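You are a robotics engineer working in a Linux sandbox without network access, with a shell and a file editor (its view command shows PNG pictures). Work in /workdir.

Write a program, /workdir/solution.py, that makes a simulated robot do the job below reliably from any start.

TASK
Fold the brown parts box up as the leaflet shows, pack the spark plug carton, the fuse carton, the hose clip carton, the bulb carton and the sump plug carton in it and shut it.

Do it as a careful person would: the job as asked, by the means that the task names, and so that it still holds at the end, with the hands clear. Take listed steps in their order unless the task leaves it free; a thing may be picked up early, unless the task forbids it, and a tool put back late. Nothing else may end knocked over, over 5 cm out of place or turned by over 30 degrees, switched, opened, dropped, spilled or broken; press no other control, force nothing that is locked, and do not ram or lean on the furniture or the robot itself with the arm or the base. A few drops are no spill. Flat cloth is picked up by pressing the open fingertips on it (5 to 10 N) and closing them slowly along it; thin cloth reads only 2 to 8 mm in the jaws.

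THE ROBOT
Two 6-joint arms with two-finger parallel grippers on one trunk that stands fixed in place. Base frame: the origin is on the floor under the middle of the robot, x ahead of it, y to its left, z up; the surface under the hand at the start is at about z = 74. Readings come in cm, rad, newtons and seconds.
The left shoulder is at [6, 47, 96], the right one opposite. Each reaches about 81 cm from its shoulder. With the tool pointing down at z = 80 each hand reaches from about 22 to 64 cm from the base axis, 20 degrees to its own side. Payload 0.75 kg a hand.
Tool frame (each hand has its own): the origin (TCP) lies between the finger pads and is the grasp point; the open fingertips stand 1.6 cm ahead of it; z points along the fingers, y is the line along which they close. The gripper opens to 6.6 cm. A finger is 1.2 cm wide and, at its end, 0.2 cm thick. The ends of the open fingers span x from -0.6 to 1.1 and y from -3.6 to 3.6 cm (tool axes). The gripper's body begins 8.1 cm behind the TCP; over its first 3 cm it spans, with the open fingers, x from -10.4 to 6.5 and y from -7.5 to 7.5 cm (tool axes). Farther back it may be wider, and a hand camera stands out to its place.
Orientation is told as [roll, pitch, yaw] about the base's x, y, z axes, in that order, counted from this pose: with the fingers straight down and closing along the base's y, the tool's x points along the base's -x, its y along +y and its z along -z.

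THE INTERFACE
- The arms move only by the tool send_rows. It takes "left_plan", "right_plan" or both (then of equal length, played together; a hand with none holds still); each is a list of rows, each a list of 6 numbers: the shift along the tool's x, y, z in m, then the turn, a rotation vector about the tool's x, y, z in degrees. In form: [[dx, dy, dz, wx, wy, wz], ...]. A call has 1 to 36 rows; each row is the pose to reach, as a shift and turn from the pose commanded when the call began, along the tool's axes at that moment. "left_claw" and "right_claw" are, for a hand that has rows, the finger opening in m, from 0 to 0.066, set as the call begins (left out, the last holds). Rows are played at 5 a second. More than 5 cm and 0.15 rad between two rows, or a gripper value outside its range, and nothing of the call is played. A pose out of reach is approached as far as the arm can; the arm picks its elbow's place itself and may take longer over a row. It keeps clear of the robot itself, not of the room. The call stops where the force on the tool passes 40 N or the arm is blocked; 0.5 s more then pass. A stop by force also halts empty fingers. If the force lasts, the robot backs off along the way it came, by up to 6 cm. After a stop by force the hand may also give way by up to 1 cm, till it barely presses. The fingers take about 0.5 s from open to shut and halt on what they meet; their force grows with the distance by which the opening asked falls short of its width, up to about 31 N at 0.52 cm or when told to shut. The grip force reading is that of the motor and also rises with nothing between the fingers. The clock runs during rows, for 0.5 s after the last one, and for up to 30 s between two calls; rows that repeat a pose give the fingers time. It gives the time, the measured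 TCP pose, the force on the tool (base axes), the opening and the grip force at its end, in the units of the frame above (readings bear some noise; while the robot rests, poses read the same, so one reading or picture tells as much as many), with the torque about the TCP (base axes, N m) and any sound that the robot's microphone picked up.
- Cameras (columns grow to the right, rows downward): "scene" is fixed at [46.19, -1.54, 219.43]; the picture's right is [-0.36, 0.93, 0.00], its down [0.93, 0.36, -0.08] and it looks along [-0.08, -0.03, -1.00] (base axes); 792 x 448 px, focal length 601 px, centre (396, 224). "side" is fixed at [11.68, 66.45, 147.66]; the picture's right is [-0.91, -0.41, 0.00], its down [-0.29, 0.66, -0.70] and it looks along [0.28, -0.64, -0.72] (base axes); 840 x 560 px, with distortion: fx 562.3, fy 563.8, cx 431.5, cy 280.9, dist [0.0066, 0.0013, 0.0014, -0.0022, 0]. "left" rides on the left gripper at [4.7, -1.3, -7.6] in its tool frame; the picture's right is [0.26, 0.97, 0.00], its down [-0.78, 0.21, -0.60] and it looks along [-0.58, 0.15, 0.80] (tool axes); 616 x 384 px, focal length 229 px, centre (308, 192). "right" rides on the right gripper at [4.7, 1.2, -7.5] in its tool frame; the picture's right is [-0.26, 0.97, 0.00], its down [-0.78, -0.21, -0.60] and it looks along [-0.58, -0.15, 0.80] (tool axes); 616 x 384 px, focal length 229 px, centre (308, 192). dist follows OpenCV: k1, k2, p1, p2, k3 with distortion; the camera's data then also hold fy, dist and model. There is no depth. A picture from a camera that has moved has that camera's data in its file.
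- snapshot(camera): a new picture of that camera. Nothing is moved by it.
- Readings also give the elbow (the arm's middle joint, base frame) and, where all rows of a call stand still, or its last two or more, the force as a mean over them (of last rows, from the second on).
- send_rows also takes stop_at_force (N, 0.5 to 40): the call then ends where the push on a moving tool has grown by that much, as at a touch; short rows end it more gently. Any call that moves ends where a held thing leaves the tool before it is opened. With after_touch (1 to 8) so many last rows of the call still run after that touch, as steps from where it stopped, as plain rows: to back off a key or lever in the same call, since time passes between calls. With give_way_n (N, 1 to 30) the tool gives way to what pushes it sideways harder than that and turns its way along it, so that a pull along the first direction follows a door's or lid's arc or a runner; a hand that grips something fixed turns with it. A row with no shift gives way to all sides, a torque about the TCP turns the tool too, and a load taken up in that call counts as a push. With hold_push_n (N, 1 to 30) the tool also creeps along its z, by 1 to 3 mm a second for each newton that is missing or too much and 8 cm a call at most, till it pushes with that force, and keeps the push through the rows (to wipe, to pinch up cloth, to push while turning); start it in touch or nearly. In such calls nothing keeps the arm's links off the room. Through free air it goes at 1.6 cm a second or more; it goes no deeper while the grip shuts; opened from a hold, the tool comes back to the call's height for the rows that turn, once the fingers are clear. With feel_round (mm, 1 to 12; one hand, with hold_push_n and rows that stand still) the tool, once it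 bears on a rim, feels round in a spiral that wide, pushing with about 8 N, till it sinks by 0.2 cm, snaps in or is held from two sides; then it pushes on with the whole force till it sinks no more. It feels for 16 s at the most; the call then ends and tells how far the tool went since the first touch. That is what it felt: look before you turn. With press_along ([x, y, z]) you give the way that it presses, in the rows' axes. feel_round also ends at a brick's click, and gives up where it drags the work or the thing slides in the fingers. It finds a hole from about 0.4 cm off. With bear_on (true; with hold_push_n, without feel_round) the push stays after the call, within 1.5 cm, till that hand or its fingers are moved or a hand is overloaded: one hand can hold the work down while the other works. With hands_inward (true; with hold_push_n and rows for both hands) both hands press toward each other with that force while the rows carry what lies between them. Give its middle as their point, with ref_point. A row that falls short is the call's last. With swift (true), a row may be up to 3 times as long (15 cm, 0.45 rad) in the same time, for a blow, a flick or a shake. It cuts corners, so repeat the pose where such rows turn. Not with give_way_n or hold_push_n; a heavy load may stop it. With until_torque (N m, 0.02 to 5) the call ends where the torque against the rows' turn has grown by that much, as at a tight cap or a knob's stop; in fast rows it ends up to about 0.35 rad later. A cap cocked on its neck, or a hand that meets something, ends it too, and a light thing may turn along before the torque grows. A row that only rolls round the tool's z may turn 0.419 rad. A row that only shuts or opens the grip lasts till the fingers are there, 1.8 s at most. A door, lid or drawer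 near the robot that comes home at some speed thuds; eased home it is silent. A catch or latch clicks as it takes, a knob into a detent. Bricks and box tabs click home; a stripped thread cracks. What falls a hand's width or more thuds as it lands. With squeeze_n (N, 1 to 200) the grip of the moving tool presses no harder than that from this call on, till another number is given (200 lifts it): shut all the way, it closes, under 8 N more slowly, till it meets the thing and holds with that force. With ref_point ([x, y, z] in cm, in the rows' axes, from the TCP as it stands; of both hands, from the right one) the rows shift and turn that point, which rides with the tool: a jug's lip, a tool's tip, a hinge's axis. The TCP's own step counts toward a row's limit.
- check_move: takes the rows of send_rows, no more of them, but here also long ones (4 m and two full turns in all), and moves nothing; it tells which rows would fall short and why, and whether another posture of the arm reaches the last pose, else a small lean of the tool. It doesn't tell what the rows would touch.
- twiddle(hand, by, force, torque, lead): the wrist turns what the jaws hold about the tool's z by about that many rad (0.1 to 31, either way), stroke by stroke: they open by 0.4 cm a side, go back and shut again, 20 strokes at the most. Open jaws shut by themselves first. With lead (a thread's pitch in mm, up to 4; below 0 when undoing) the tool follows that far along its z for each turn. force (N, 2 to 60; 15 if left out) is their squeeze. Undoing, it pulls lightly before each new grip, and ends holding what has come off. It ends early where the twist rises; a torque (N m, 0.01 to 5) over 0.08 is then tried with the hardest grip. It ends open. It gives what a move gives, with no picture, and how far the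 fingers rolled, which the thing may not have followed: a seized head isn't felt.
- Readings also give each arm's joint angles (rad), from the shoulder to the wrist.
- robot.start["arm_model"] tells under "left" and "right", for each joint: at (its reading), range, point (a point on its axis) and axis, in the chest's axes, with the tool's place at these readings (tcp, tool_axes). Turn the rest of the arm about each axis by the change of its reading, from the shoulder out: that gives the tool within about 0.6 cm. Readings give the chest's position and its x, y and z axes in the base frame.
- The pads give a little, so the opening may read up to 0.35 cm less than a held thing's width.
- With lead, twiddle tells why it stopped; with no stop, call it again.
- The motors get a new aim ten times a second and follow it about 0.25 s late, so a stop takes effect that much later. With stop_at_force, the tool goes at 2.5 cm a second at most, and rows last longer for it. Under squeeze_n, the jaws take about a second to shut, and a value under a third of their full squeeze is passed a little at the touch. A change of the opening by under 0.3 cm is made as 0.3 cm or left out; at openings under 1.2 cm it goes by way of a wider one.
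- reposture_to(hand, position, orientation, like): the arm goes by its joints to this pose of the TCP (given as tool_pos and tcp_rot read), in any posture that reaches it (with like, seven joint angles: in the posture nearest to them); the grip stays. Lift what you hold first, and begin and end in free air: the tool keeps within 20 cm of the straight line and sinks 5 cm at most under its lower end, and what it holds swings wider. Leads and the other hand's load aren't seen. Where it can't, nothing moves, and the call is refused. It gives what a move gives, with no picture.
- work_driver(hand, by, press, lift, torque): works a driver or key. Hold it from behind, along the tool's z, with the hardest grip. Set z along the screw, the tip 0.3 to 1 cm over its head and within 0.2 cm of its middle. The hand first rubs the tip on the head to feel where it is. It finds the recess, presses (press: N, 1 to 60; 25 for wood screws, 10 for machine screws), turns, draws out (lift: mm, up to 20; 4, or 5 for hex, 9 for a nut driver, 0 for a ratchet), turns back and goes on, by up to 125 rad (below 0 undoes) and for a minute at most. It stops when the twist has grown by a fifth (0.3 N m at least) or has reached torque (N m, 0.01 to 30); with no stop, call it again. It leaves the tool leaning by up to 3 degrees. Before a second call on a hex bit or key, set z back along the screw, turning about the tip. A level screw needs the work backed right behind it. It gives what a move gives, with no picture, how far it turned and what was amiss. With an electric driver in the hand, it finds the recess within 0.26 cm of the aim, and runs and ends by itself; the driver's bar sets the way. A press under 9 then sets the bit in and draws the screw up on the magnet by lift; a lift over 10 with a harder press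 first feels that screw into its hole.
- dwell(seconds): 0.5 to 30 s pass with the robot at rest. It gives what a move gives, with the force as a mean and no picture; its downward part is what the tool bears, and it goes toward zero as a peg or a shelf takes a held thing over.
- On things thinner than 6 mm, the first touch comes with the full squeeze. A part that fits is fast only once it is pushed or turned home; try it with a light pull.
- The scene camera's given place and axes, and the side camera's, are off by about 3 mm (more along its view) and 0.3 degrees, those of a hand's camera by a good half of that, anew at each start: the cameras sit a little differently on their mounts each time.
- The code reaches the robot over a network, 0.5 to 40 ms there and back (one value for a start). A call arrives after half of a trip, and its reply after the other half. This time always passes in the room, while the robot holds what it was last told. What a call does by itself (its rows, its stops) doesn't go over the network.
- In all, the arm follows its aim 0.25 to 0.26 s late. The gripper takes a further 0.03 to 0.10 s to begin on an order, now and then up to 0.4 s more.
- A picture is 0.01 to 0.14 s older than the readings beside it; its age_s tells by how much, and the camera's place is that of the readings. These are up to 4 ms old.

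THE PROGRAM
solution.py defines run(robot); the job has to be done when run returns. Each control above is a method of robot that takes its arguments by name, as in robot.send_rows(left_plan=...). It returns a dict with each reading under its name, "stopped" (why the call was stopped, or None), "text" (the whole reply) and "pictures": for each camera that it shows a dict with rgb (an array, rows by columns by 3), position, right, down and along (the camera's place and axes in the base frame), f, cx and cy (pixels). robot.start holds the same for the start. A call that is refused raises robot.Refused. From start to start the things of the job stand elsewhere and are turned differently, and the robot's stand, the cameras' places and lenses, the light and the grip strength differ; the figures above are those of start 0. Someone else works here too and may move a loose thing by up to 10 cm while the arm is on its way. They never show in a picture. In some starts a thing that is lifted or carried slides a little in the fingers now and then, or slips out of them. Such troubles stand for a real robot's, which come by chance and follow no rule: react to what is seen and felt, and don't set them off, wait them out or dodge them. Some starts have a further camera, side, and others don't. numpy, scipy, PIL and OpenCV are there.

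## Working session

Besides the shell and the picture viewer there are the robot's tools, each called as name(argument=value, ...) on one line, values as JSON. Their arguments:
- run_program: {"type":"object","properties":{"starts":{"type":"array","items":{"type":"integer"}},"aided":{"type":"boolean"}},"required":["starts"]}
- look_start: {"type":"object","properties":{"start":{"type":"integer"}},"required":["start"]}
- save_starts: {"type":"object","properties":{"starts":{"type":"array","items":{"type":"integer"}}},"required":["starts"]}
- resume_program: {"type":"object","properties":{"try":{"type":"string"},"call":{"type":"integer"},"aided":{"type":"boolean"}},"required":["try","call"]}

Start 0 reads:
clock: 0.0
left_tool_pos: [36.41, 20.45, 103.52]
left_tcp_rot: [0.012, 0.016, -0.004]
left_ft_force: [0.3, 0.3, -0.1]
left_moment: [0.0, 0.0, 0.05]
left_finger_gap: 6.59
left_grip_force: 0.1
left_joint angles: [0.717, 0.164, 0.0, 1.443, 0.002, 1.553, 0.712]
left_elbow: [14.1, 39.89, 124.59]
right_tool_pos: [27.68, -8.12, 105.53]
right_tcp_rot: [-0.019, 0.01, 0.005]
right_ft_force: [0.3, -0.1, 0.2]
right_moment: [0.0, 0.02, 0.03]
right_finger_gap: 6.59
right_grip_force: 0.1
right_joint angles: [1.063, 0.319, 0.0, 1.154, 0.0, 1.689, 1.056]
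right_elbow: [13.3, -33.81, 122.6]
chest position: [0.0, -0.01, 96.0]
chest axes: [[1.0, 0.0, 0.0], [0.0, 1.0, 0.0], [0.0, 0.0, 1.0]]
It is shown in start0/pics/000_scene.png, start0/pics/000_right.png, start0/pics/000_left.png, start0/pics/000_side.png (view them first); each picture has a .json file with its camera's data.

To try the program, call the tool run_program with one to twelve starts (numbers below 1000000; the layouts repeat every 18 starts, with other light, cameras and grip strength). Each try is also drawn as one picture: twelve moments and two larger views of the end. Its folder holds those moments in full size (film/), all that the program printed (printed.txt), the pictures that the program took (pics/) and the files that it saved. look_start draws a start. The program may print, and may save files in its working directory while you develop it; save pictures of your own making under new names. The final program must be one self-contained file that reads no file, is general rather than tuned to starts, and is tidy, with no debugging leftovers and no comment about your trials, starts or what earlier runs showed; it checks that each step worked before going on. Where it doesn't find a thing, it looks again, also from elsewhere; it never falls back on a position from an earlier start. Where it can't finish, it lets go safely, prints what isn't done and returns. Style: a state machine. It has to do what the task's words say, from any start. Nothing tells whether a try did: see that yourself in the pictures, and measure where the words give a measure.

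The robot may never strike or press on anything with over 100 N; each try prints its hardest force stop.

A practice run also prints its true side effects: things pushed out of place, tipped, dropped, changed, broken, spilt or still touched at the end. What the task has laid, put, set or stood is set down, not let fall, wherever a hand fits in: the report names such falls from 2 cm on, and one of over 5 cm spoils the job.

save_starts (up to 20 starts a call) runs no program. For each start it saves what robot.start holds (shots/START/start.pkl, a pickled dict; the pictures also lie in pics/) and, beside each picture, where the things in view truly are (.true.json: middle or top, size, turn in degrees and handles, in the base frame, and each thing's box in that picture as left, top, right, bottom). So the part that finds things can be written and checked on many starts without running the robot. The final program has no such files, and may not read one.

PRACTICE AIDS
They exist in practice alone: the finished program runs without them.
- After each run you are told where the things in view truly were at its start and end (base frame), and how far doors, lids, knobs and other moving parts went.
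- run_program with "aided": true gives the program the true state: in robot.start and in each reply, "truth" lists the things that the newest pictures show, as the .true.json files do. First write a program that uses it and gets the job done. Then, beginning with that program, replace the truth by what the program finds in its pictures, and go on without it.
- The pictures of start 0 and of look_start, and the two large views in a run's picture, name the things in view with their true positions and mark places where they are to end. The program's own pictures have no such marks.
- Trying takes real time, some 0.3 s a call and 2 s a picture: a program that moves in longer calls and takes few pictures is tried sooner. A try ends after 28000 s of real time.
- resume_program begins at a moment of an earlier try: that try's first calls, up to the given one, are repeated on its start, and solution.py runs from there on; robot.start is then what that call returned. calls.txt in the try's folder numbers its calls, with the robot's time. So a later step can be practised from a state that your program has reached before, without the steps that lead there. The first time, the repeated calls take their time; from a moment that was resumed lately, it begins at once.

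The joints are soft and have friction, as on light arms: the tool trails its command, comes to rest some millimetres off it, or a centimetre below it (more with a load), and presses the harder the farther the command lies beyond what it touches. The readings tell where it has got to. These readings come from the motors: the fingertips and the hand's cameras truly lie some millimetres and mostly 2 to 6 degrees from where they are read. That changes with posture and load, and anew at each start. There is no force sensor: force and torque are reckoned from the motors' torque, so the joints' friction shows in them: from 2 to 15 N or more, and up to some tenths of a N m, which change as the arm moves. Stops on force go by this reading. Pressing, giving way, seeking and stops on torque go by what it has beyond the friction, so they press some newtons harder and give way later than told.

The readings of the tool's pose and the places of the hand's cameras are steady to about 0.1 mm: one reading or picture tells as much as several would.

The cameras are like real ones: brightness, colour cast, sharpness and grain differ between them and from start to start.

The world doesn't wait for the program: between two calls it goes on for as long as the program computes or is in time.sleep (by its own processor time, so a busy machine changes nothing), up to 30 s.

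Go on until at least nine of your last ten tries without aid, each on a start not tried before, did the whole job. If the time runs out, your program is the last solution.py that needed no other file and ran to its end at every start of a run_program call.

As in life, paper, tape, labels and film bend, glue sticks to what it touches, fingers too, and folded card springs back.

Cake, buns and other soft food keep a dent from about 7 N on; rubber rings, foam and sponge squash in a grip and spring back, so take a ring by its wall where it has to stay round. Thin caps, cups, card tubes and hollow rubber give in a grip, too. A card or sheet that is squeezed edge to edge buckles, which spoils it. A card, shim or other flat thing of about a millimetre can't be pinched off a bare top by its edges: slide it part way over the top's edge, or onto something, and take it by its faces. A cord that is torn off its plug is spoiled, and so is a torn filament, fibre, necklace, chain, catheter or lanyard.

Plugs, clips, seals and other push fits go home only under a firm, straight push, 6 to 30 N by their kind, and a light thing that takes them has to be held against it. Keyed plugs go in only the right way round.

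```bash
cd /workdir; ls -laR . | head -60; nproc; free -g; python3 -c "import cv2, numpy, scipy; print(cv2.__version__, numpy.__version__, scipy.__version__)"; pip list 2>/dev/null
```

```text
.:
total 16
drwxr-xr-x  4 agent agent 4096 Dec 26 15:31 .
drwxr-xr-x 22 root  root  4096 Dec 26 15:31 ..
drwxr-xr-x  2 agent agent 4096 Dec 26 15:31 pics
drwxr-xr-x  3 agent agent 4096 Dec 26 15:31 start0

./pics:
total 8
drwxr-xr-x 2 agent agent 4096 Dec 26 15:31 .
drwxr-xr-x 4 agent agent 4096 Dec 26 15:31 ..

./start0:
total 12
drwxr-xr-x 3 agent agent 4096 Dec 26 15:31 .
drwxr-xr-x 4 agent agent 4096 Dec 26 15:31 ..
drwxr-xr-x 2 agent agent 4096 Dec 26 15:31 pics

./start0/pics:
total 1588
drwxr-xr-x 2 agent agent   4096 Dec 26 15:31 .
drwxr-xr-x 3 agent agent   4096 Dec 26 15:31 ..
-rw-r--r-- 1 agent agent    195 Jan  1  1970 000_left.json
-rw-r--r-- 1 agent agent 313864 Jan  1  1970 000_left.png
-rw-r--r-- 1 agent agent    195 Jan  1  1970 000_right.json
-rw-r--r-- 1 agent agent 346936 Jan  1  1970 000_right.png
-rw-r--r-- 1 agent agent    195 Jan  1  1970 000_scene.json
-rw-r--r-- 1 agent agent 425537 Jan  1  1970 000_scene.png
-rw-r--r-- 1 agent agent    275 Jan  1  1970 000_side.json
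-rw-r--r-- 1 agent agent 509568 Jan  1  1970 000_side.png
2
               total        used        free      shared  buff/cache   available
Mem:               3           0           3           0           0           3
Swap:              0           0           0
4.12.0 2.3.5 1.16.1
```

View /workdir/start0/pics/000_scene.png

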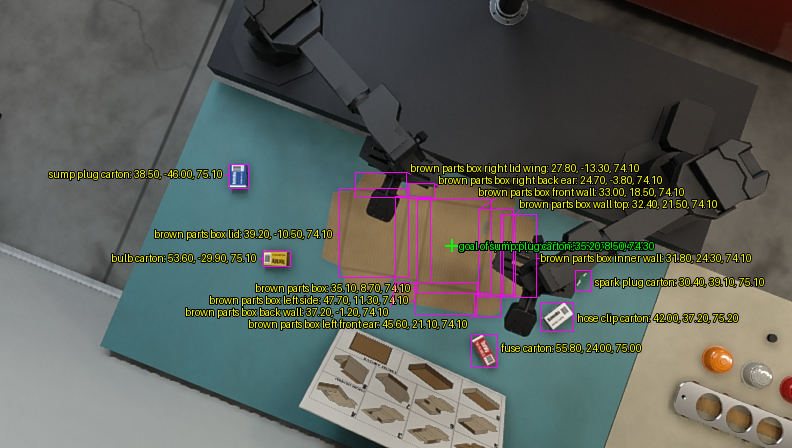

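View /workdir/start0/pics/000_side.png

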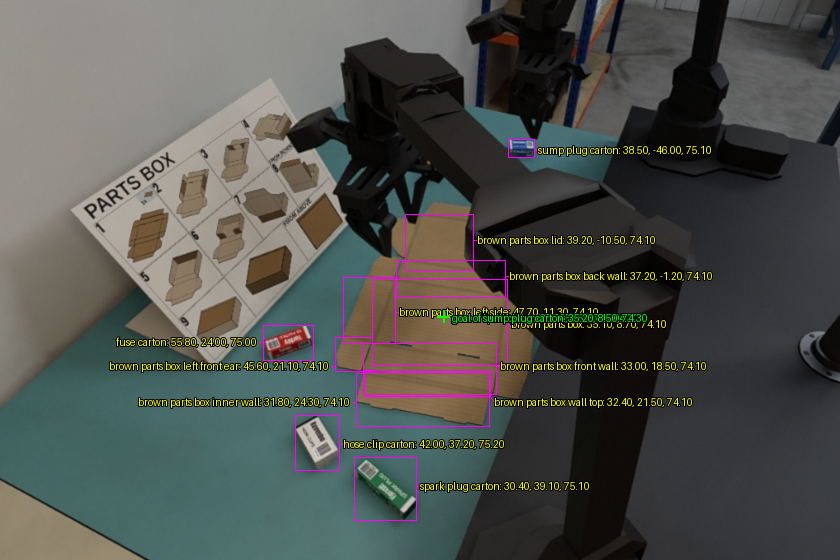

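View /workdir/start0/pics/000_left.png

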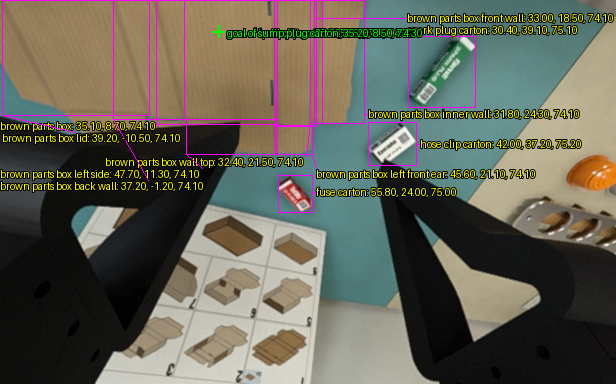

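View /workdir/start0/pics/000_right.png

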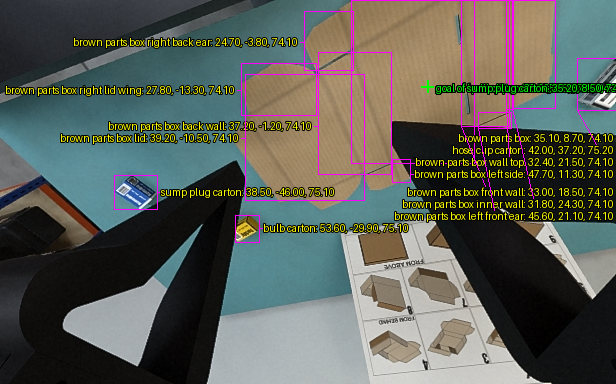

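save_starts(starts=[0,1,2,3,4,5,6,7,8,9,10,11,12,13,14,15,16,17])

```text
shots/0: start.pkl, pics/000_scene.true.json, pics/000_right.true.json, pics/000_left.true.json, pics/000_side.true.json
shots/1: start.pkl, pics/000_scene.true.json, pics/000_right.true.json, pics/000_left.true.json, pics/000_side.true.json
shots/2: start.pkl, pics/000_scene.true.json, pics/000_right.true.json, pics/000_left.true.json, pics/000_side.true.json
shots/3: start.pkl, pics/000_scene.true.json, pics/000_right.true.json, pics/000_left.true.json, pics/000_side.true.json
shots/4: start.pkl, pics/000_scene.true.json, pics/000_right.true.json, pics/000_left.true.json, pics/000_side.true.json
shots/5: start.pkl, pics/000_scene.true.json, pics/000_right.true.json, pics/000_left.true.json, pics/000_side.true.json
shots/6: start.pkl, pics/000_scene.true.json, pics/000_right.true.json, pics/000_left.true.json, pics/000_side.true.json
shots/7: start.pkl, pics/000_scene.true.json, pics/000_right.true.json, pics/000_left.true.json, pics/000_side.true.json
shots/8: start.pkl, pics/000_scene.true.json, pics/000_right.true.json, pics/000_left.true.json, pics/000_side.true.json
shots/9: start.pkl, pics/000_scene.true.json, pics/000_right.true.json, pics/000_left.true.json, pics/000_side.true.json
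shots/10: start.pkl, pics/000_scene.true.json, pics/000_right.true.json, pics/000_left.true.json, pics/000_side.true.json
shots/11: start.pkl, pics/000_scene.true.json, pics/000_right.true.json, pics/000_left.true.json, pics/000_side.true.json
shots/12: start.pkl, pics/000_scene.true.json, pics/000_right.true.json, pics/000_left.true.json, pics/000_side.true.json
shots/13: start.pkl, pics/000_scene.true.json, pics/000_right.true.json, pics/000_left.true.json, pics/000_side.true.json
shots/14: start.pkl, pics/000_scene.true.json, pics/000_right.true.json, pics/000_left.true.json, pics/000_side.true.json
shots/15: start.pkl, pics/000_scene.true.json, pics/000_right.true.json, pics/000_left.true.json, pics/000_side.true.json
shots/16: start.pkl, pics/000_scene.true.json, pics/000_right.true.json, pics/000_left.true.json, pics/000_side.true.json
shots/17: start.pkl, pics/000_scene.true.json, pics/000_right.true.json, pics/000_left.true.json, pics/000_side.true.json
```

```bash
cd /workdir; ls shots/0 shots/0/pics; cat shots/0/pics/000_scene.true.json; echo; python3 -c "
import pickle
s=pickle.load(open('shots/0/start.pkl','rb'))
for k,v in s.items():
    if k=='pictures':
        for c,p in v.items(): print(c,{a:(b.shape if hasattr(b,'shape') else b) for a,b in p.items()})
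    else: print(k,':',v)
"
```

```text
shots/0:
pics
start.pkl

shots/0/pics:
000_left.json
000_left.png
000_left.true.json
000_right.json
000_right.png
000_right.true.json
000_scene.json
000_scene.png
000_scene.true.json
000_side.json
000_side.png
000_side.true.json
{"time_s": 0.0, "things": [{"name": "brown parts box", "centre": [35.1, 8.7, 74.1], "size": [20.3, 14.8, 0.3], "yaw": -168.0, "tilt": 0, "foot_top_z": [74.0, 74.3], "box": [417, 199, 491, 293]}, {"name": "spark plug carton", "centre": [30.4, 39.1, 75.1], "size": [9.0, 2.3, 2.3], "yaw": -17.0, "tilt": 0, "foot_top_z": [74.0, 76.3], "box": [575, 270, 591, 291]}, {"name": "brown parts box inside", "top": [35.2, 8.5, 74.3], "size": [17.6, 11.1], "yaw": -168.0}, {"name": "fuse carton", "centre": [55.8, 24.0, 75.0], "size": [7.0, 2.8, 2.0], "yaw": 50.0, "tilt": 0, "foot_top_z": [74.0, 76.0], "box": [471, 334, 497, 367]}, {"name": "hose clip carton", "centre": [42.0, 37.2, 75.2], "size": [6.5, 3.4, 2.4], "yaw": 148.0, "tilt": 0, "foot_top_z": [74.0, 76.4], "box": [540, 302, 573, 331]}, {"name": "bulb carton", "centre": [53.6, -29.9, 75.1], "size": [6.0, 3.4, 2.2], "yaw": -71.0, "tilt": 0, "foot_top_z": [74.0, 76.2], "box": [263, 251, 290, 266]}, {"name": "sump plug carton", "centre": [38.5, -46.0, 75.1], "size": [5.5, 4.0, 2.2], "yaw": -159.0, "tilt": 0, "foot_top_z": [74.0, 76.2], "box": [229, 164, 248, 188]}, {"name": "brown parts box wall top", "centre": [32.4, 21.5, 74.1], "moves": "turns", "axis": [0.98, 0.21, 0.0], "pivot": [32.5, 21.1, 74.1], "now": -0.0, "shut_open": [90.0, 0.0], "box": [500, 214, 515, 295]}, {"name": "brown parts box front wall", "centre": [33.0, 18.5, 74.1], "moves": "turns", "axis": [0.98, 0.21, 0.0], "pivot": [33.6, 15.9, 74.1], "now": -0.0, "shut_open": [90.0, 0.0], "box": [478, 209,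 513, 297]}, {"name": "brown parts box inner wall", "centre": [31.8, 24.3, 74.1], "handles": [[31.4, 26.1, 74.1]], "moves": "turns", "axis": [0.98, 0.21, 0.0], "pivot": [32.4, 21.8, 74.1], "now": -0.0, "shut_open": [90.0, 0.0], "box": [503, 214, 536, 297]}, {"name": "brown parts box left front ear", "centre": [45.6, 21.1, 74.1], "handles": [[44.1, 23.1, 74.1]], "moves": "turns", "axis": [0.98, 0.21, 0.0], "pivot": [46.3, 18.3, 74.1], "now": -0.0, "shut_open": [90.0, 0.0], "box": [474, 294, 501, 316]}, {"name": "brown parts box right back ear", "centre": [24.7, -3.8, 74.1], "handles": [[25.6, -5.9, 74.1]], "moves": "turns", "axis": [-0.98, -0.21, 0.0], "pivot": [24.0, -0.9, 74.1], "now": 0.0, "shut_open": [90.0, 0.0], "box": [408, 183, 434, 198]}, {"name": "brown parts box right lid wing", "centre": [27.8, -13.3, 74.1], "handles": [[26.4, -14.8, 74.1]], "moves": "turns", "axis": [-0.21, 0.98, 0.0], "pivot": [29.7, -12.5, 74.1], "now": 0.0, "shut_open": [90.0, 0.0], "box": [355, 172, 406, 197]}, {"name": "brown parts box left side", "centre": [47.7, 11.3, 74.1], "moves": "turns", "axis": [0.21, -0.98, 0.0], "pivot": [45.1, 10.8, 74.1], "now": 0.0, "shut_open": [90.0, 0.0], "box": [415, 282, 477, 314]}, {"name": "brown parts box back wall", "centre": [37.2, -1.2, 74.1], "moves": "turns", "axis": [-0.98, -0.21, 0.0], "pivot": [36.7, 1.4, 74.1], "now": -0.0, "shut_open": [90.0, 0.0], "box": [395, 196, 430, 282]}, {"name": "brown parts box lid", "centre": [39.2, -10.5, 74.1], "moves": "turns", "axis": [-0.98, -0.21, 0.0], "pivot": [37.8, -3.8, 74.1], "now": -0.0, "shut_open": [90.0, 0.0], "box": [339, 188, 408, 277]}]}
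stopped : None
text : clock: 0.0
left_tool_pos: [36.41, 20.45, 103.52]
left_tcp_rot: [0.012, 0.016, -0.004]
left_ft_force: [0.3, 0.3, -0.1]
left_moment: [0.0, 0.0, 0.05]
left_finger_gap: 6.59
left_grip_force: 0.1
left_joint angles: [0.717, 0.164, 0.0, 1.443, 0.002, 1.553, 0.712]
left_elbow: [14.1, 39.89, 124.59]
right_tool_pos: [27.68, -8.12, 105.53]
right_tcp_rot: [-0.019, 0.01, 0.005]
right_ft_force: [0.3, -0.1, 0.2]
right_moment: [0.0, 0.02, 0.03]
right_finger_gap: 6.59
right_grip_force: 0.1
right_joint angles: [1.063, 0.319, 0.0, 1.154, 0.0, 1.689, 1.056]
right_elbow: [13.3, -33.81, 122.6]
chest position: [0.0, -0.01, 96.0]
chest axes: [[1.0, 0.0, 0.0], [0.0, 1.0, 0.0], [0.0, 0.0, 1.0]]
clock : 0.0
left_tool_pos : [36.41, 20.45, 103.52]
left_tcp_rot : [0.012, 0.016, -0.004]
left_ft_force : [0.3, 0.3, -0.1]
left_moment : [0.0, 0.0, 0.05]
left_finger_gap : 6.59
left_grip_force : 0.1
left_joint angles : [0.717, 0.164, 0.0, 1.443, 0.002, 1.553, 0.712]
left_elbow : [14.1, 39.89, 124.59]
right_tool_pos : [27.68, -8.12, 105.53]
right_tcp_rot : [-0.019, 0.01, 0.005]
right_ft_force : [0.3, -0.1, 0.2]
right_moment : [0.0, 0.02, 0.03]
right_finger_gap : 6.59
right_grip_force : 0.1
right_joint angles : [1.063, 0.319, 0.0, 1.154, 0.0, 1.689, 1.056]
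right_elbow : [13.3, -33.81, 122.6]
chest position : [0.0, -0.01, 96.0]
chest axes : [[1.0, 0.0, 0.0], [0.0, 1.0, 0.0], [0.0, 0.0, 1.0]]
scene {'position': (3,), 'right': (3,), 'down': (3,), 'along': (3,), 'f': 601.0, 'cx': 396.0, 'cy': 224.0, 'age_s': 0.035, 'rgb': (448, 792, 3)}
right {'position': (3,), 'right': (3,), 'down': (3,), 'along': (3,), 'f': 228.9, 'cx': 308.0, 'cy': 192.0, 'age_s': 0.017, 'rgb': (384, 616, 3)}
left {'position': (3,), 'right': (3,), 'down': (3,), 'along': (3,), 'f': 228.9, 'cx': 308.0, 'cy': 192.0, 'age_s': 0.044, 'rgb': (384, 616, 3)}
side {'position': (3,), 'right': (3,), 'down': (3,), 'along': (3,), 'f': 562.3, 'cx': 431.5, 'cy': 280.9, 'fy': 563.8, 'dist': (5,), 'model': 'radial', 'age_s': 0.024, 'rgb': (560, 840, 3)}
arm_model : {'left': {'at': [0.71663, 0.16476, 0.0, 1.44409, 0.00209, 1.55334, 0.71262], 'range': [[-3.05433, 3.05433], [-1.81514, 1.22173], [0.0, 0.0], [0.03491, 3.10669], [-3.05433, 3.05433], [-1.8326, 2.19911], [-3.05433, 3.05433]], 'point': [[6.0, 47.0, -4.81], [6.0, 47.0, 0.0], [6.0, 47.0, 0.0], [14.14, 39.91, 28.62], [29.21, 26.78, 27.85], [36.74, 20.22, 27.47], [36.57, 20.34, 17.0]], 'axis': [[0.0, 0.0, -1.0], [0.6569, 0.754, 0.0], [0.0, 0.0, 0.0], [0.6569, 0.754, 0.0], [-0.7534, 0.6564, 0.0381], [0.6568, 0.754, -0.0021], [0.017, -0.012, 0.9998]], 'slides': [False, False, False, False, False, False, False], 'tcp': [36.41, 20.46, 7.5], 'tool_axes': [[-0.9999, 0.0032, 0.0162], [0.0034, 0.9999, 0.012], [-0.0162, 0.012, -0.9998]]}, 'right': {'at': [1.06238, 0.32027, 0.0, 1.15419, -0.00052, 1.68948, 1.05592], 'range': [[-3.05433, 3.05433], [-1.81514, 1.22173], [0.0, 0.0], [0.03491, 3.10669], [-3.05433, 3.05433], [-1.8326, 2.19911], [-3.05433, 3.05433]], 'point': [[6.0, -47.0, -4.8], [6.0, -47.0, 0.0], [6.0, -47.0, 0.0], [13.35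, -33.81, 26.6], [23.04, -16.42, 28.52], [27.88, -7.73, 29.49], [27.77, -7.93, 19.02]], 'axis': [[0.0, 0.0, 1.0], [-0.8735, 0.4868, 0.0], [0.0, 0.0, 0.0], [-0.8735, 0.4868, 0.0], [0.4845, 0.8695, 0.0962], [-0.8735, 0.4868, -0.0005], [-0.0104, -0.0197, -0.9998]], 'slides': [False, False, False, False, False, False, False], 'tcp': [27.68, -8.12, 9.52], 'tool_axes': [[-0.9999, -0.0055, 0.0097], [-0.0057, 0.9998, -0.0196], [-0.0096, -0.0197, -0.9998]]}}
```

```bash
cd /workdir; mkdir -p dev; cat > dev/overview.py <<'E'
import pickle, json, numpy as np, cv2, glob
ims=[]
for i in range(18):
    s=pickle.load(open(f'shots/{i}/start.pkl','rb'))
    th={}
    for f in glob.glob(f'shots/{i}/pics/*.true.json'):
        for t in json.load(open(f))['things']: th[t['name']]=t
    b=th['brown parts box']
    print(i,list(s['pictures']),'box',b['centre'],b['size'],b['yaw'],th['brown parts box inside']['size'], 'scene',np.round(s['pictures']['scene']['position'],0), s['pictures']['scene']['f'],s['pictures']['scene']['rgb'].shape,s['pictures']['left']['f'],s['pictures']['left']['rgb'].shape)
    print('    L',s['left_tool_pos'],'R',s['right_tool_pos'], s['arm_model']['left']['point'][1], s['chest position'])
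    for n,t in th.items():
        if 'box' not in n: print('    ',n,t['centre'],t.get('size'),t.get('yaw'))
    im=cv2.resize(s['pictures']['scene']['rgb'][:,:,::-1],(660,373)).copy()
    cv2.putText(im,str(i),(10,30),0,1,(0,255,255),2)
    ims.append(im)
for k in range(2):
    cv2.imwrite(f'dev/ov{k}.png',np.vstack([np.hstack(ims[k*9+r*3:k*9+r*3+3]) for r in range(3)]))
E
python3 dev/overview.py
```

```text
0 ['scene', 'right', 'left', 'side'] box [35.1, 8.7, 74.1] [20.3, 14.8, 0.3] -168.0 [17.6, 11.1] scene [ 46.  -2. 219.] 601.0 (448, 792, 3) 228.9 (384, 616, 3)
    L [36.41, 20.45, 103.52] R [27.68, -8.12, 105.53] [6.0, 47.0, 0.0] [0.0, -0.01, 96.0]
     spark plug carton [30.4, 39.1, 75.1] [9.0, 2.3, 2.3] -17.0
     fuse carton [55.8, 24.0, 75.0] [7.0, 2.8, 2.0] 50.0
     hose clip carton [42.0, 37.2, 75.2] [6.5, 3.4, 2.4] 148.0
     bulb carton [53.6, -29.9, 75.1] [6.0, 3.4, 2.2] -71.0
     sump plug carton [38.5, -46.0, 75.1] [5.5, 4.0, 2.2] -159.0
1 ['scene', 'right', 'left', 'side'] box [36.6, 5.7, 74.1] [20.3, 14.8, 0.3] 161.0 [17.6, 11.1] scene [  7.  -4. 172.] 600.5 (448, 792, 3) 228.9 (384, 616, 3)
    L [46.46, 29.21, 97.0] R [39.23, -13.86, 97.03] [6.0, 47.0, 0.0] [0.01, 0.0, 96.01]
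     spark plug carton [25.6, 29.8, 75.1] [9.0, 2.3, 2.3] -7.0
     fuse carton [59.8, 26.0, 75.0] [7.0, 2.8, 2.0] 2.0
     hose clip carton [41.5, 34.2, 75.2] [6.5, 3.4, 2.4] -71.0
     bulb carton [38.1, -35.9, 75.1] [6.0, 3.4, 2.2] 110.0
     sump plug carton [46.0, -34.4, 75.1] [5.5, 4.0, 2.2] -59.0
2 ['scene', 'right', 'left', 'side'] box [41.0, 2.0, 74.1] [20.3, 14.8, 0.3] 172.0 [17.6, 11.1] scene [  7. -21. 219.] 615.4 (448, 792, 3) 228.9 (384, 616, 3)
    L [35.66, 21.82, 105.02] R [34.64, -6.01, 101.6] [6.0, 47.0, 0.0] [-0.0, -0.01, 95.99]
     spark plug carton [27.0, 41.8, 75.1] [9.0, 2.3, 2.3] 19.0
     fuse carton [42.8, 44.6, 75.0] [7.0, 2.8, 2.0] 35.0
     hose clip carton [54.2, 31.7, 75.2] [6.5, 3.4, 2.4] 151.0
     bulb carton [44.2, -41.0, 75.1] [6.0, 3.4, 2.2] -85.0
     sump plug carton [33.6, -35.9, 75.1] [5.5, 4.0, 2.2] 161.0
3 ['scene', 'right', 'left', 'side'] box [38.7, 0.5, 74.1] [20.3, 14.8, 0.3] 162.0 [17.6, 11.1] scene [ -7.   7. 210.] 615.4 (448, 792, 3) 228.9 (384, 616, 3)
    L [37.59, 18.14, 100.2] R [38.12, -16.83, 97.32] [6.0, 47.0, 0.0] [-0.01, 0.0, 96.0]
     spark plug carton [49.2, 24.2, 75.1] [9.0, 2.3, 2.3] -124.0
     fuse carton [40.1, 28.9, 75.0] [7.0, 2.8, 2.0] -97.0
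     hose clip carton [33.0, 26.3, 75.2] [6.5, 3.4, 2.4] -98.0
     bulb carton [30.3, -42.7, 75.1] [6.0, 3.4, 2.2] -70.0
     sump plug carton [49.6, -41.0, 75.1] [5.5, 4.0, 2.2] -22.0
4 ['scene', 'right', 'left', 'side'] box [35.8, 2.8, 74.1] [20.3, 14.8, 0.3] 173.0 [17.6, 11.1] scene [ 51.  -9. 223.] 549.4 (448, 792, 3) 228.9 (384, 616, 3)
    L [32.88, 12.96, 100.73] R [33.37, -11.51, 101.14] [6.0, 47.0, 0.0] [-0.02, -0.0, 95.99]
     spark plug carton [38.2, 27.9, 75.1] [9.0, 2.3, 2.3] 137.0
     fuse carton [26.9, 43.8, 75.0] [7.0, 2.8, 2.0] -16.0
     hose clip carton [61.6, 23.2, 75.2] [6.5, 3.4, 2.4] -3.0
     bulb carton [24.4, -45.3, 75.1] [6.0, 3.4, 2.2] -106.0
     sump plug carton [42.6, -40.3, 75.1] [5.5, 4.0, 2.2] -117.0
5 ['scene', 'right', 'left', 'side'] box [39.3, 6.6, 74.1] [20.3, 14.8, 0.3] -175.0 [17.6, 11.1] scene [  2.  27. 216.] 615.4 (448, 792, 3) 228.9 (384, 616, 3)
    L [46.17, 31.78, 99.49] R [34.09, -8.8, 102.57] [6.0, 47.0, 0.0] [0.02, 0.01, 96.01]
     spark plug carton [40.0, 37.6, 75.1] [9.0, 2.3, 2.3] 147.0
     fuse carton [55.1, 26.3, 75.0] [7.0, 2.8, 2.0] 48.0
     hose clip carton [64.6, 38.0, 75.2] [6.5, 3.4, 2.4] 20.0
     bulb carton [40.2, -46.6, 75.1] [6.0, 3.4, 2.2] 89.0
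     sump plug carton [41.6, -30.3, 75.1] [5.5, 4.0, 2.2] 137.0
6 ['scene', 'right', 'left', 'side'] box [39.1, -0.9, 74.1] [20.3, 14.8, 0.3] 173.0 [17.6, 11.1] scene [-21. -14. 222.] 615.4 (448, 792, 3) 228.9 (384, 616, 3)
    L [34.05, 9.18, 97.04] R [40.84, -21.24, 97.89] [6.0, 47.0, 0.0] [-0.01, -0.01, 96.0]
     spark plug carton [25.5, 30.7, 75.1] [9.0, 2.3, 2.3] 137.0
     fuse carton [38.6, 34.5, 75.0] [7.0, 2.8, 2.0] -114.0
     hose clip carton [53.6, 25.1, 75.2] [6.5, 3.4, 2.4] -91.0
     bulb carton [57.8, -42.9, 75.1] [6.0, 3.4, 2.2] 179.0
     sump plug carton [23.9, -59.7, 75.1] [5.5, 4.0, 2.2] 19.0
7 ['scene', 'right', 'left', 'side'] box [44.1, -9.6, 74.1] [20.3, 14.8, 0.3] 27.0 [17.6, 11.1] scene [ 16.   7. 180.] 615.4 (448, 792, 3) 228.9 (384, 616, 3)
    L [26.89, 10.74, 105.85] R [37.09, -19.16, 102.14] [6.0, 47.0, 0.0] [0.0, 0.01, 96.0]
     spark plug carton [49.1, 45.0, 75.1] [9.0, 2.3, 2.3] 159.0
     fuse carton [33.7, 30.1, 75.0] [7.0, 2.8, 2.0] -106.0
     hose clip carton [59.2, 26.5, 75.2] [6.5, 3.4, 2.4] -25.0
     bulb carton [26.6, -30.2, 75.1] [6.0, 3.4, 2.2] -145.0
     sump plug carton [45.2, -35.9, 75.1] [5.5, 4.0, 2.2] 61.0
8 ['scene', 'right', 'left', 'side'] box [38.9, 14.3, 74.1] [20.3, 14.8, 0.3] 171.0 [17.6, 11.1] scene [ 16.  17. 188.] 581.9 (448, 792, 3) 228.9 (384, 616, 3)
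    L [33.78, 30.72, 98.06] R [28.63, -2.13, 100.23] [6.0, 47.0, 0.0] [0.0, -0.0, 96.0]
     spark plug carton [32.0, 49.0, 75.1] [9.0, 2.3, 2.3] 36.0
     fuse carton [56.1, 45.9, 75.0] [7.0, 2.8, 2.0] 164.0
     hose clip carton [43.1, 39.2, 75.2] [6.5, 3.4, 2.4] -160.0
     bulb carton [38.5, -49.3, 75.1] [6.0, 3.4, 2.2] 134.0
     sump plug carton [50.5, -32.3, 75.1] [5.5, 4.0, 2.2] -40.0
9 ['scene', 'right', 'left', 'side'] box [43.3, 3.7, 74.1] [20.3, 14.8, 0.3] 171.0 [17.6, 11.1] scene [ 62.  16. 183.] 555.4 (448, 792, 3) 228.9 (384, 616, 3)
    L [36.04, 21.21, 104.74] R [28.59, -3.44, 103.78] [6.0, 47.0, 0.0] [-0.01, 0.02, 96.0]
     spark plug carton [26.3, 44.3, 75.1] [9.0, 2.3, 2.3] 0.0
     fuse carton [36.9, 43.5, 75.0] [7.0, 2.8, 2.0] 117.0
     hose clip carton [42.2, 33.8, 75.2] [6.5, 3.4, 2.4] 141.0
     bulb carton [50.1, -31.8, 75.1] [6.0, 3.4, 2.2] 116.0
     sump plug carton [65.7, -33.5, 75.1] [5.5, 4.0, 2.2] 178.0
10 ['scene', 'right', 'left', 'side'] box [42.6, 4.8, 74.1] [20.3, 14.8, 0.3] -174.0 [17.6, 11.1] scene [ 15.   5. 183.] 412.4 (448, 792, 3) 228.9 (384, 616, 3)
    L [38.96, 25.2, 105.46] R [39.05, -14.39, 96.35] [6.0, 47.0, 0.0] [-0.01, 0.01, 95.99]
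     spark plug carton [31.6, 30.9, 75.1] [9.0, 2.3, 2.3] 39.0
     fuse carton [64.3, 34.3, 75.0] [7.0, 2.8, 2.0] 89.0
     hose clip carton [35.3, 41.6, 75.2] [6.5, 3.4, 2.4] 37.0
     bulb carton [25.8, -39.1, 75.1] [6.0, 3.4, 2.2] -57.0
     sump plug carton [53.7, -40.7, 75.1] [5.5, 4.0, 2.2] 44.0
11 ['scene', 'right', 'left', 'side'] box [45.1, 1.1, 74.1] [20.3, 14.8, 0.3] 159.0 [17.6, 11.1] scene [  2.  12. 213.] 615.4 (448, 792, 3) 228.9 (384, 616, 3)
    L [32.93, 12.89, 104.4] R [33.62, -10.46, 97.55] [6.0, 47.0, 0.0] [0.01, 0.0, 96.0]
     spark plug carton [42.7, 37.9, 75.1] [9.0, 2.3, 2.3] -79.0
     fuse carton [59.9, 24.8, 75.0] [7.0, 2.8, 2.0] -13.0
     hose clip carton [41.3, 27.8, 75.2] [6.5, 3.4, 2.4] 66.0
     bulb carton [30.1, -39.8, 75.1] [6.0, 3.4, 2.2] -54.0
     sump plug carton [51.5, -33.4, 75.1] [5.5, 4.0, 2.2] -175.0
12 ['scene', 'right', 'left', 'side'] box [39.5, 0.4, 74.1] [20.3, 14.8, 0.3] -160.0 [17.6, 11.1] scene [ 15. -16. 186.] 615.4 (448, 792, 3) 228.9 (384, 616, 3)
    L [37.98, 17.46, 98.91] R [32.95, -12.56, 102.69] [6.0, 47.0, 0.0] [-0.01, -0.01, 96.0]
     spark plug carton [38.8, 42.1, 75.1] [9.0, 2.3, 2.3] 33.0
     fuse carton [44.3, 29.7, 75.0] [7.0, 2.8, 2.0] -91.0
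     hose clip carton [59.1, 25.3, 75.2] [6.5, 3.4, 2.4] -107.0
     bulb carton [37.6, -34.4, 75.1] [6.0, 3.4, 2.2] 115.0
     sump plug carton [37.9, -42.5, 75.1] [5.5, 4.0, 2.2] -158.0
13 ['scene', 'right', 'left', 'side'] box [41.0, -6.7, 74.1] [20.3, 14.8, 0.3] 158.0 [17.6, 11.1] scene [ 22.   1. 191.] 343.9 (448, 792, 3) 228.9 (384, 616, 3)
    L [27.61, 8.71, 106.88] R [41.58, -31.24, 102.11] [6.0, 47.0, 0.0] [-0.01, 0.01, 96.01]
     spark plug carton [63.8, 8.3, 75.1] [9.0, 2.3, 2.3] -98.0
     fuse carton [45.0, 23.2, 75.0] [7.0, 2.8, 2.0] 165.0
     hose clip carton [21.8, 28.9, 75.2] [6.5, 3.4, 2.4] -90.0
     bulb carton [42.5, -44.6, 75.1] [6.0, 3.4, 2.2] 72.0
     sump plug carton [25.9, -45.2, 75.1] [5.5, 4.0, 2.2] -138.0
14 ['scene', 'right', 'left', 'side'] box [35.1, -3.8, 74.1] [20.3, 14.8, 0.3] 145.0 [17.6, 11.1] scene [ 44.  12. 183.] 401.7 (448, 792, 3) 228.9 (384, 616, 3)
    L [33.09, 12.39, 105.34] R [31.17, -16.71, 105.11] [6.0, 47.0, 0.0] [0.02, -0.01, 96.0]
     spark plug carton [29.3, 34.5, 75.1] [9.0, 2.3, 2.3] -163.0
     fuse carton [32.2, 22.2, 75.0] [7.0, 2.8, 2.0] 117.0
     hose clip carton [56.1, 22.1, 75.2] [6.5, 3.4, 2.4] 164.0
     bulb carton [35.2, -42.4, 75.1] [6.0, 3.4, 2.2] 135.0
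     sump plug carton [56.4, -46.1, 75.1] [5.5, 4.0, 2.2] 38.0
15 ['scene', 'right', 'left', 'side'] box [44.2, 5.6, 74.1] [20.3, 14.8, 0.3] 171.0 [17.6, 11.1] scene [ -7.  18. 210.] 615.4 (448, 792, 3) 228.9 (384, 616, 3)
    L [35.79, 28.81, 103.72] R [28.15, -5.87, 94.45] [6.0, 47.0, 0.0] [0.01, 0.01, 95.99]
     spark plug carton [38.7, 34.1, 75.1] [9.0, 2.3, 2.3] -120.0
     fuse carton [25.4, 27.9, 75.0] [7.0, 2.8, 2.0] 162.0
     hose clip carton [45.3, 48.1, 75.2] [6.5, 3.4, 2.4] 133.0
     bulb carton [25.6, -28.0, 75.1] [6.0, 3.4, 2.2] 14.0
     sump plug carton [58.5, -28.8, 75.1] [5.5, 4.0, 2.2] 2.0
16 ['scene', 'right', 'left', 'side'] box [41.2, 6.2, 74.1] [20.3, 14.8, 0.3] 162.0 [17.6, 11.1] scene [ 24. -31. 177.] 387.8 (448, 792, 3) 228.9 (384, 616, 3)
    L [33.84, 24.52, 100.71] R [28.24, -5.9, 105.93] [6.0, 47.0, 0.0] [-0.0, -0.02, 96.01]
     spark plug carton [36.1, 35.3, 75.1] [9.0, 2.3, 2.3] -131.0
     fuse carton [25.1, 29.9, 75.0] [7.0, 2.8, 2.0] -62.0
     hose clip carton [49.1, 33.7, 75.2] [6.5, 3.4, 2.4] -102.0
     bulb carton [29.6, -40.0, 75.1] [6.0, 3.4, 2.2] 147.0
     sump plug carton [46.3, -32.6, 75.1] [5.5, 4.0, 2.2] 28.0
17 ['scene', 'right', 'left', 'side'] box [40.2, -10.6, 74.1] [20.3, 14.8, 0.3] -15.0 [17.6, 11.1] scene [ 49.   9. 187.] 520.6 (448, 792, 3) 228.9 (384, 616, 3)
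    L [33.16, 12.19, 102.89] R [36.6, -20.08, 102.83] [6.0, 47.0, 0.0] [0.0, -0.01, 96.02]
     spark plug carton [26.4, 24.5, 75.1] [9.0, 2.3, 2.3] -52.0
     fuse carton [37.0, 37.9, 75.0] [7.0, 2.8, 2.0] -91.0
     hose clip carton [50.4, 33.4, 75.2] [6.5, 3.4, 2.4] 43.0
     bulb carton [24.9, -32.1, 75.1] [6.0, 3.4, 2.2] 50.0
     sump plug carton [47.7, -42.2, 75.1] [5.5, 4.0, 2.2] 120.0
```

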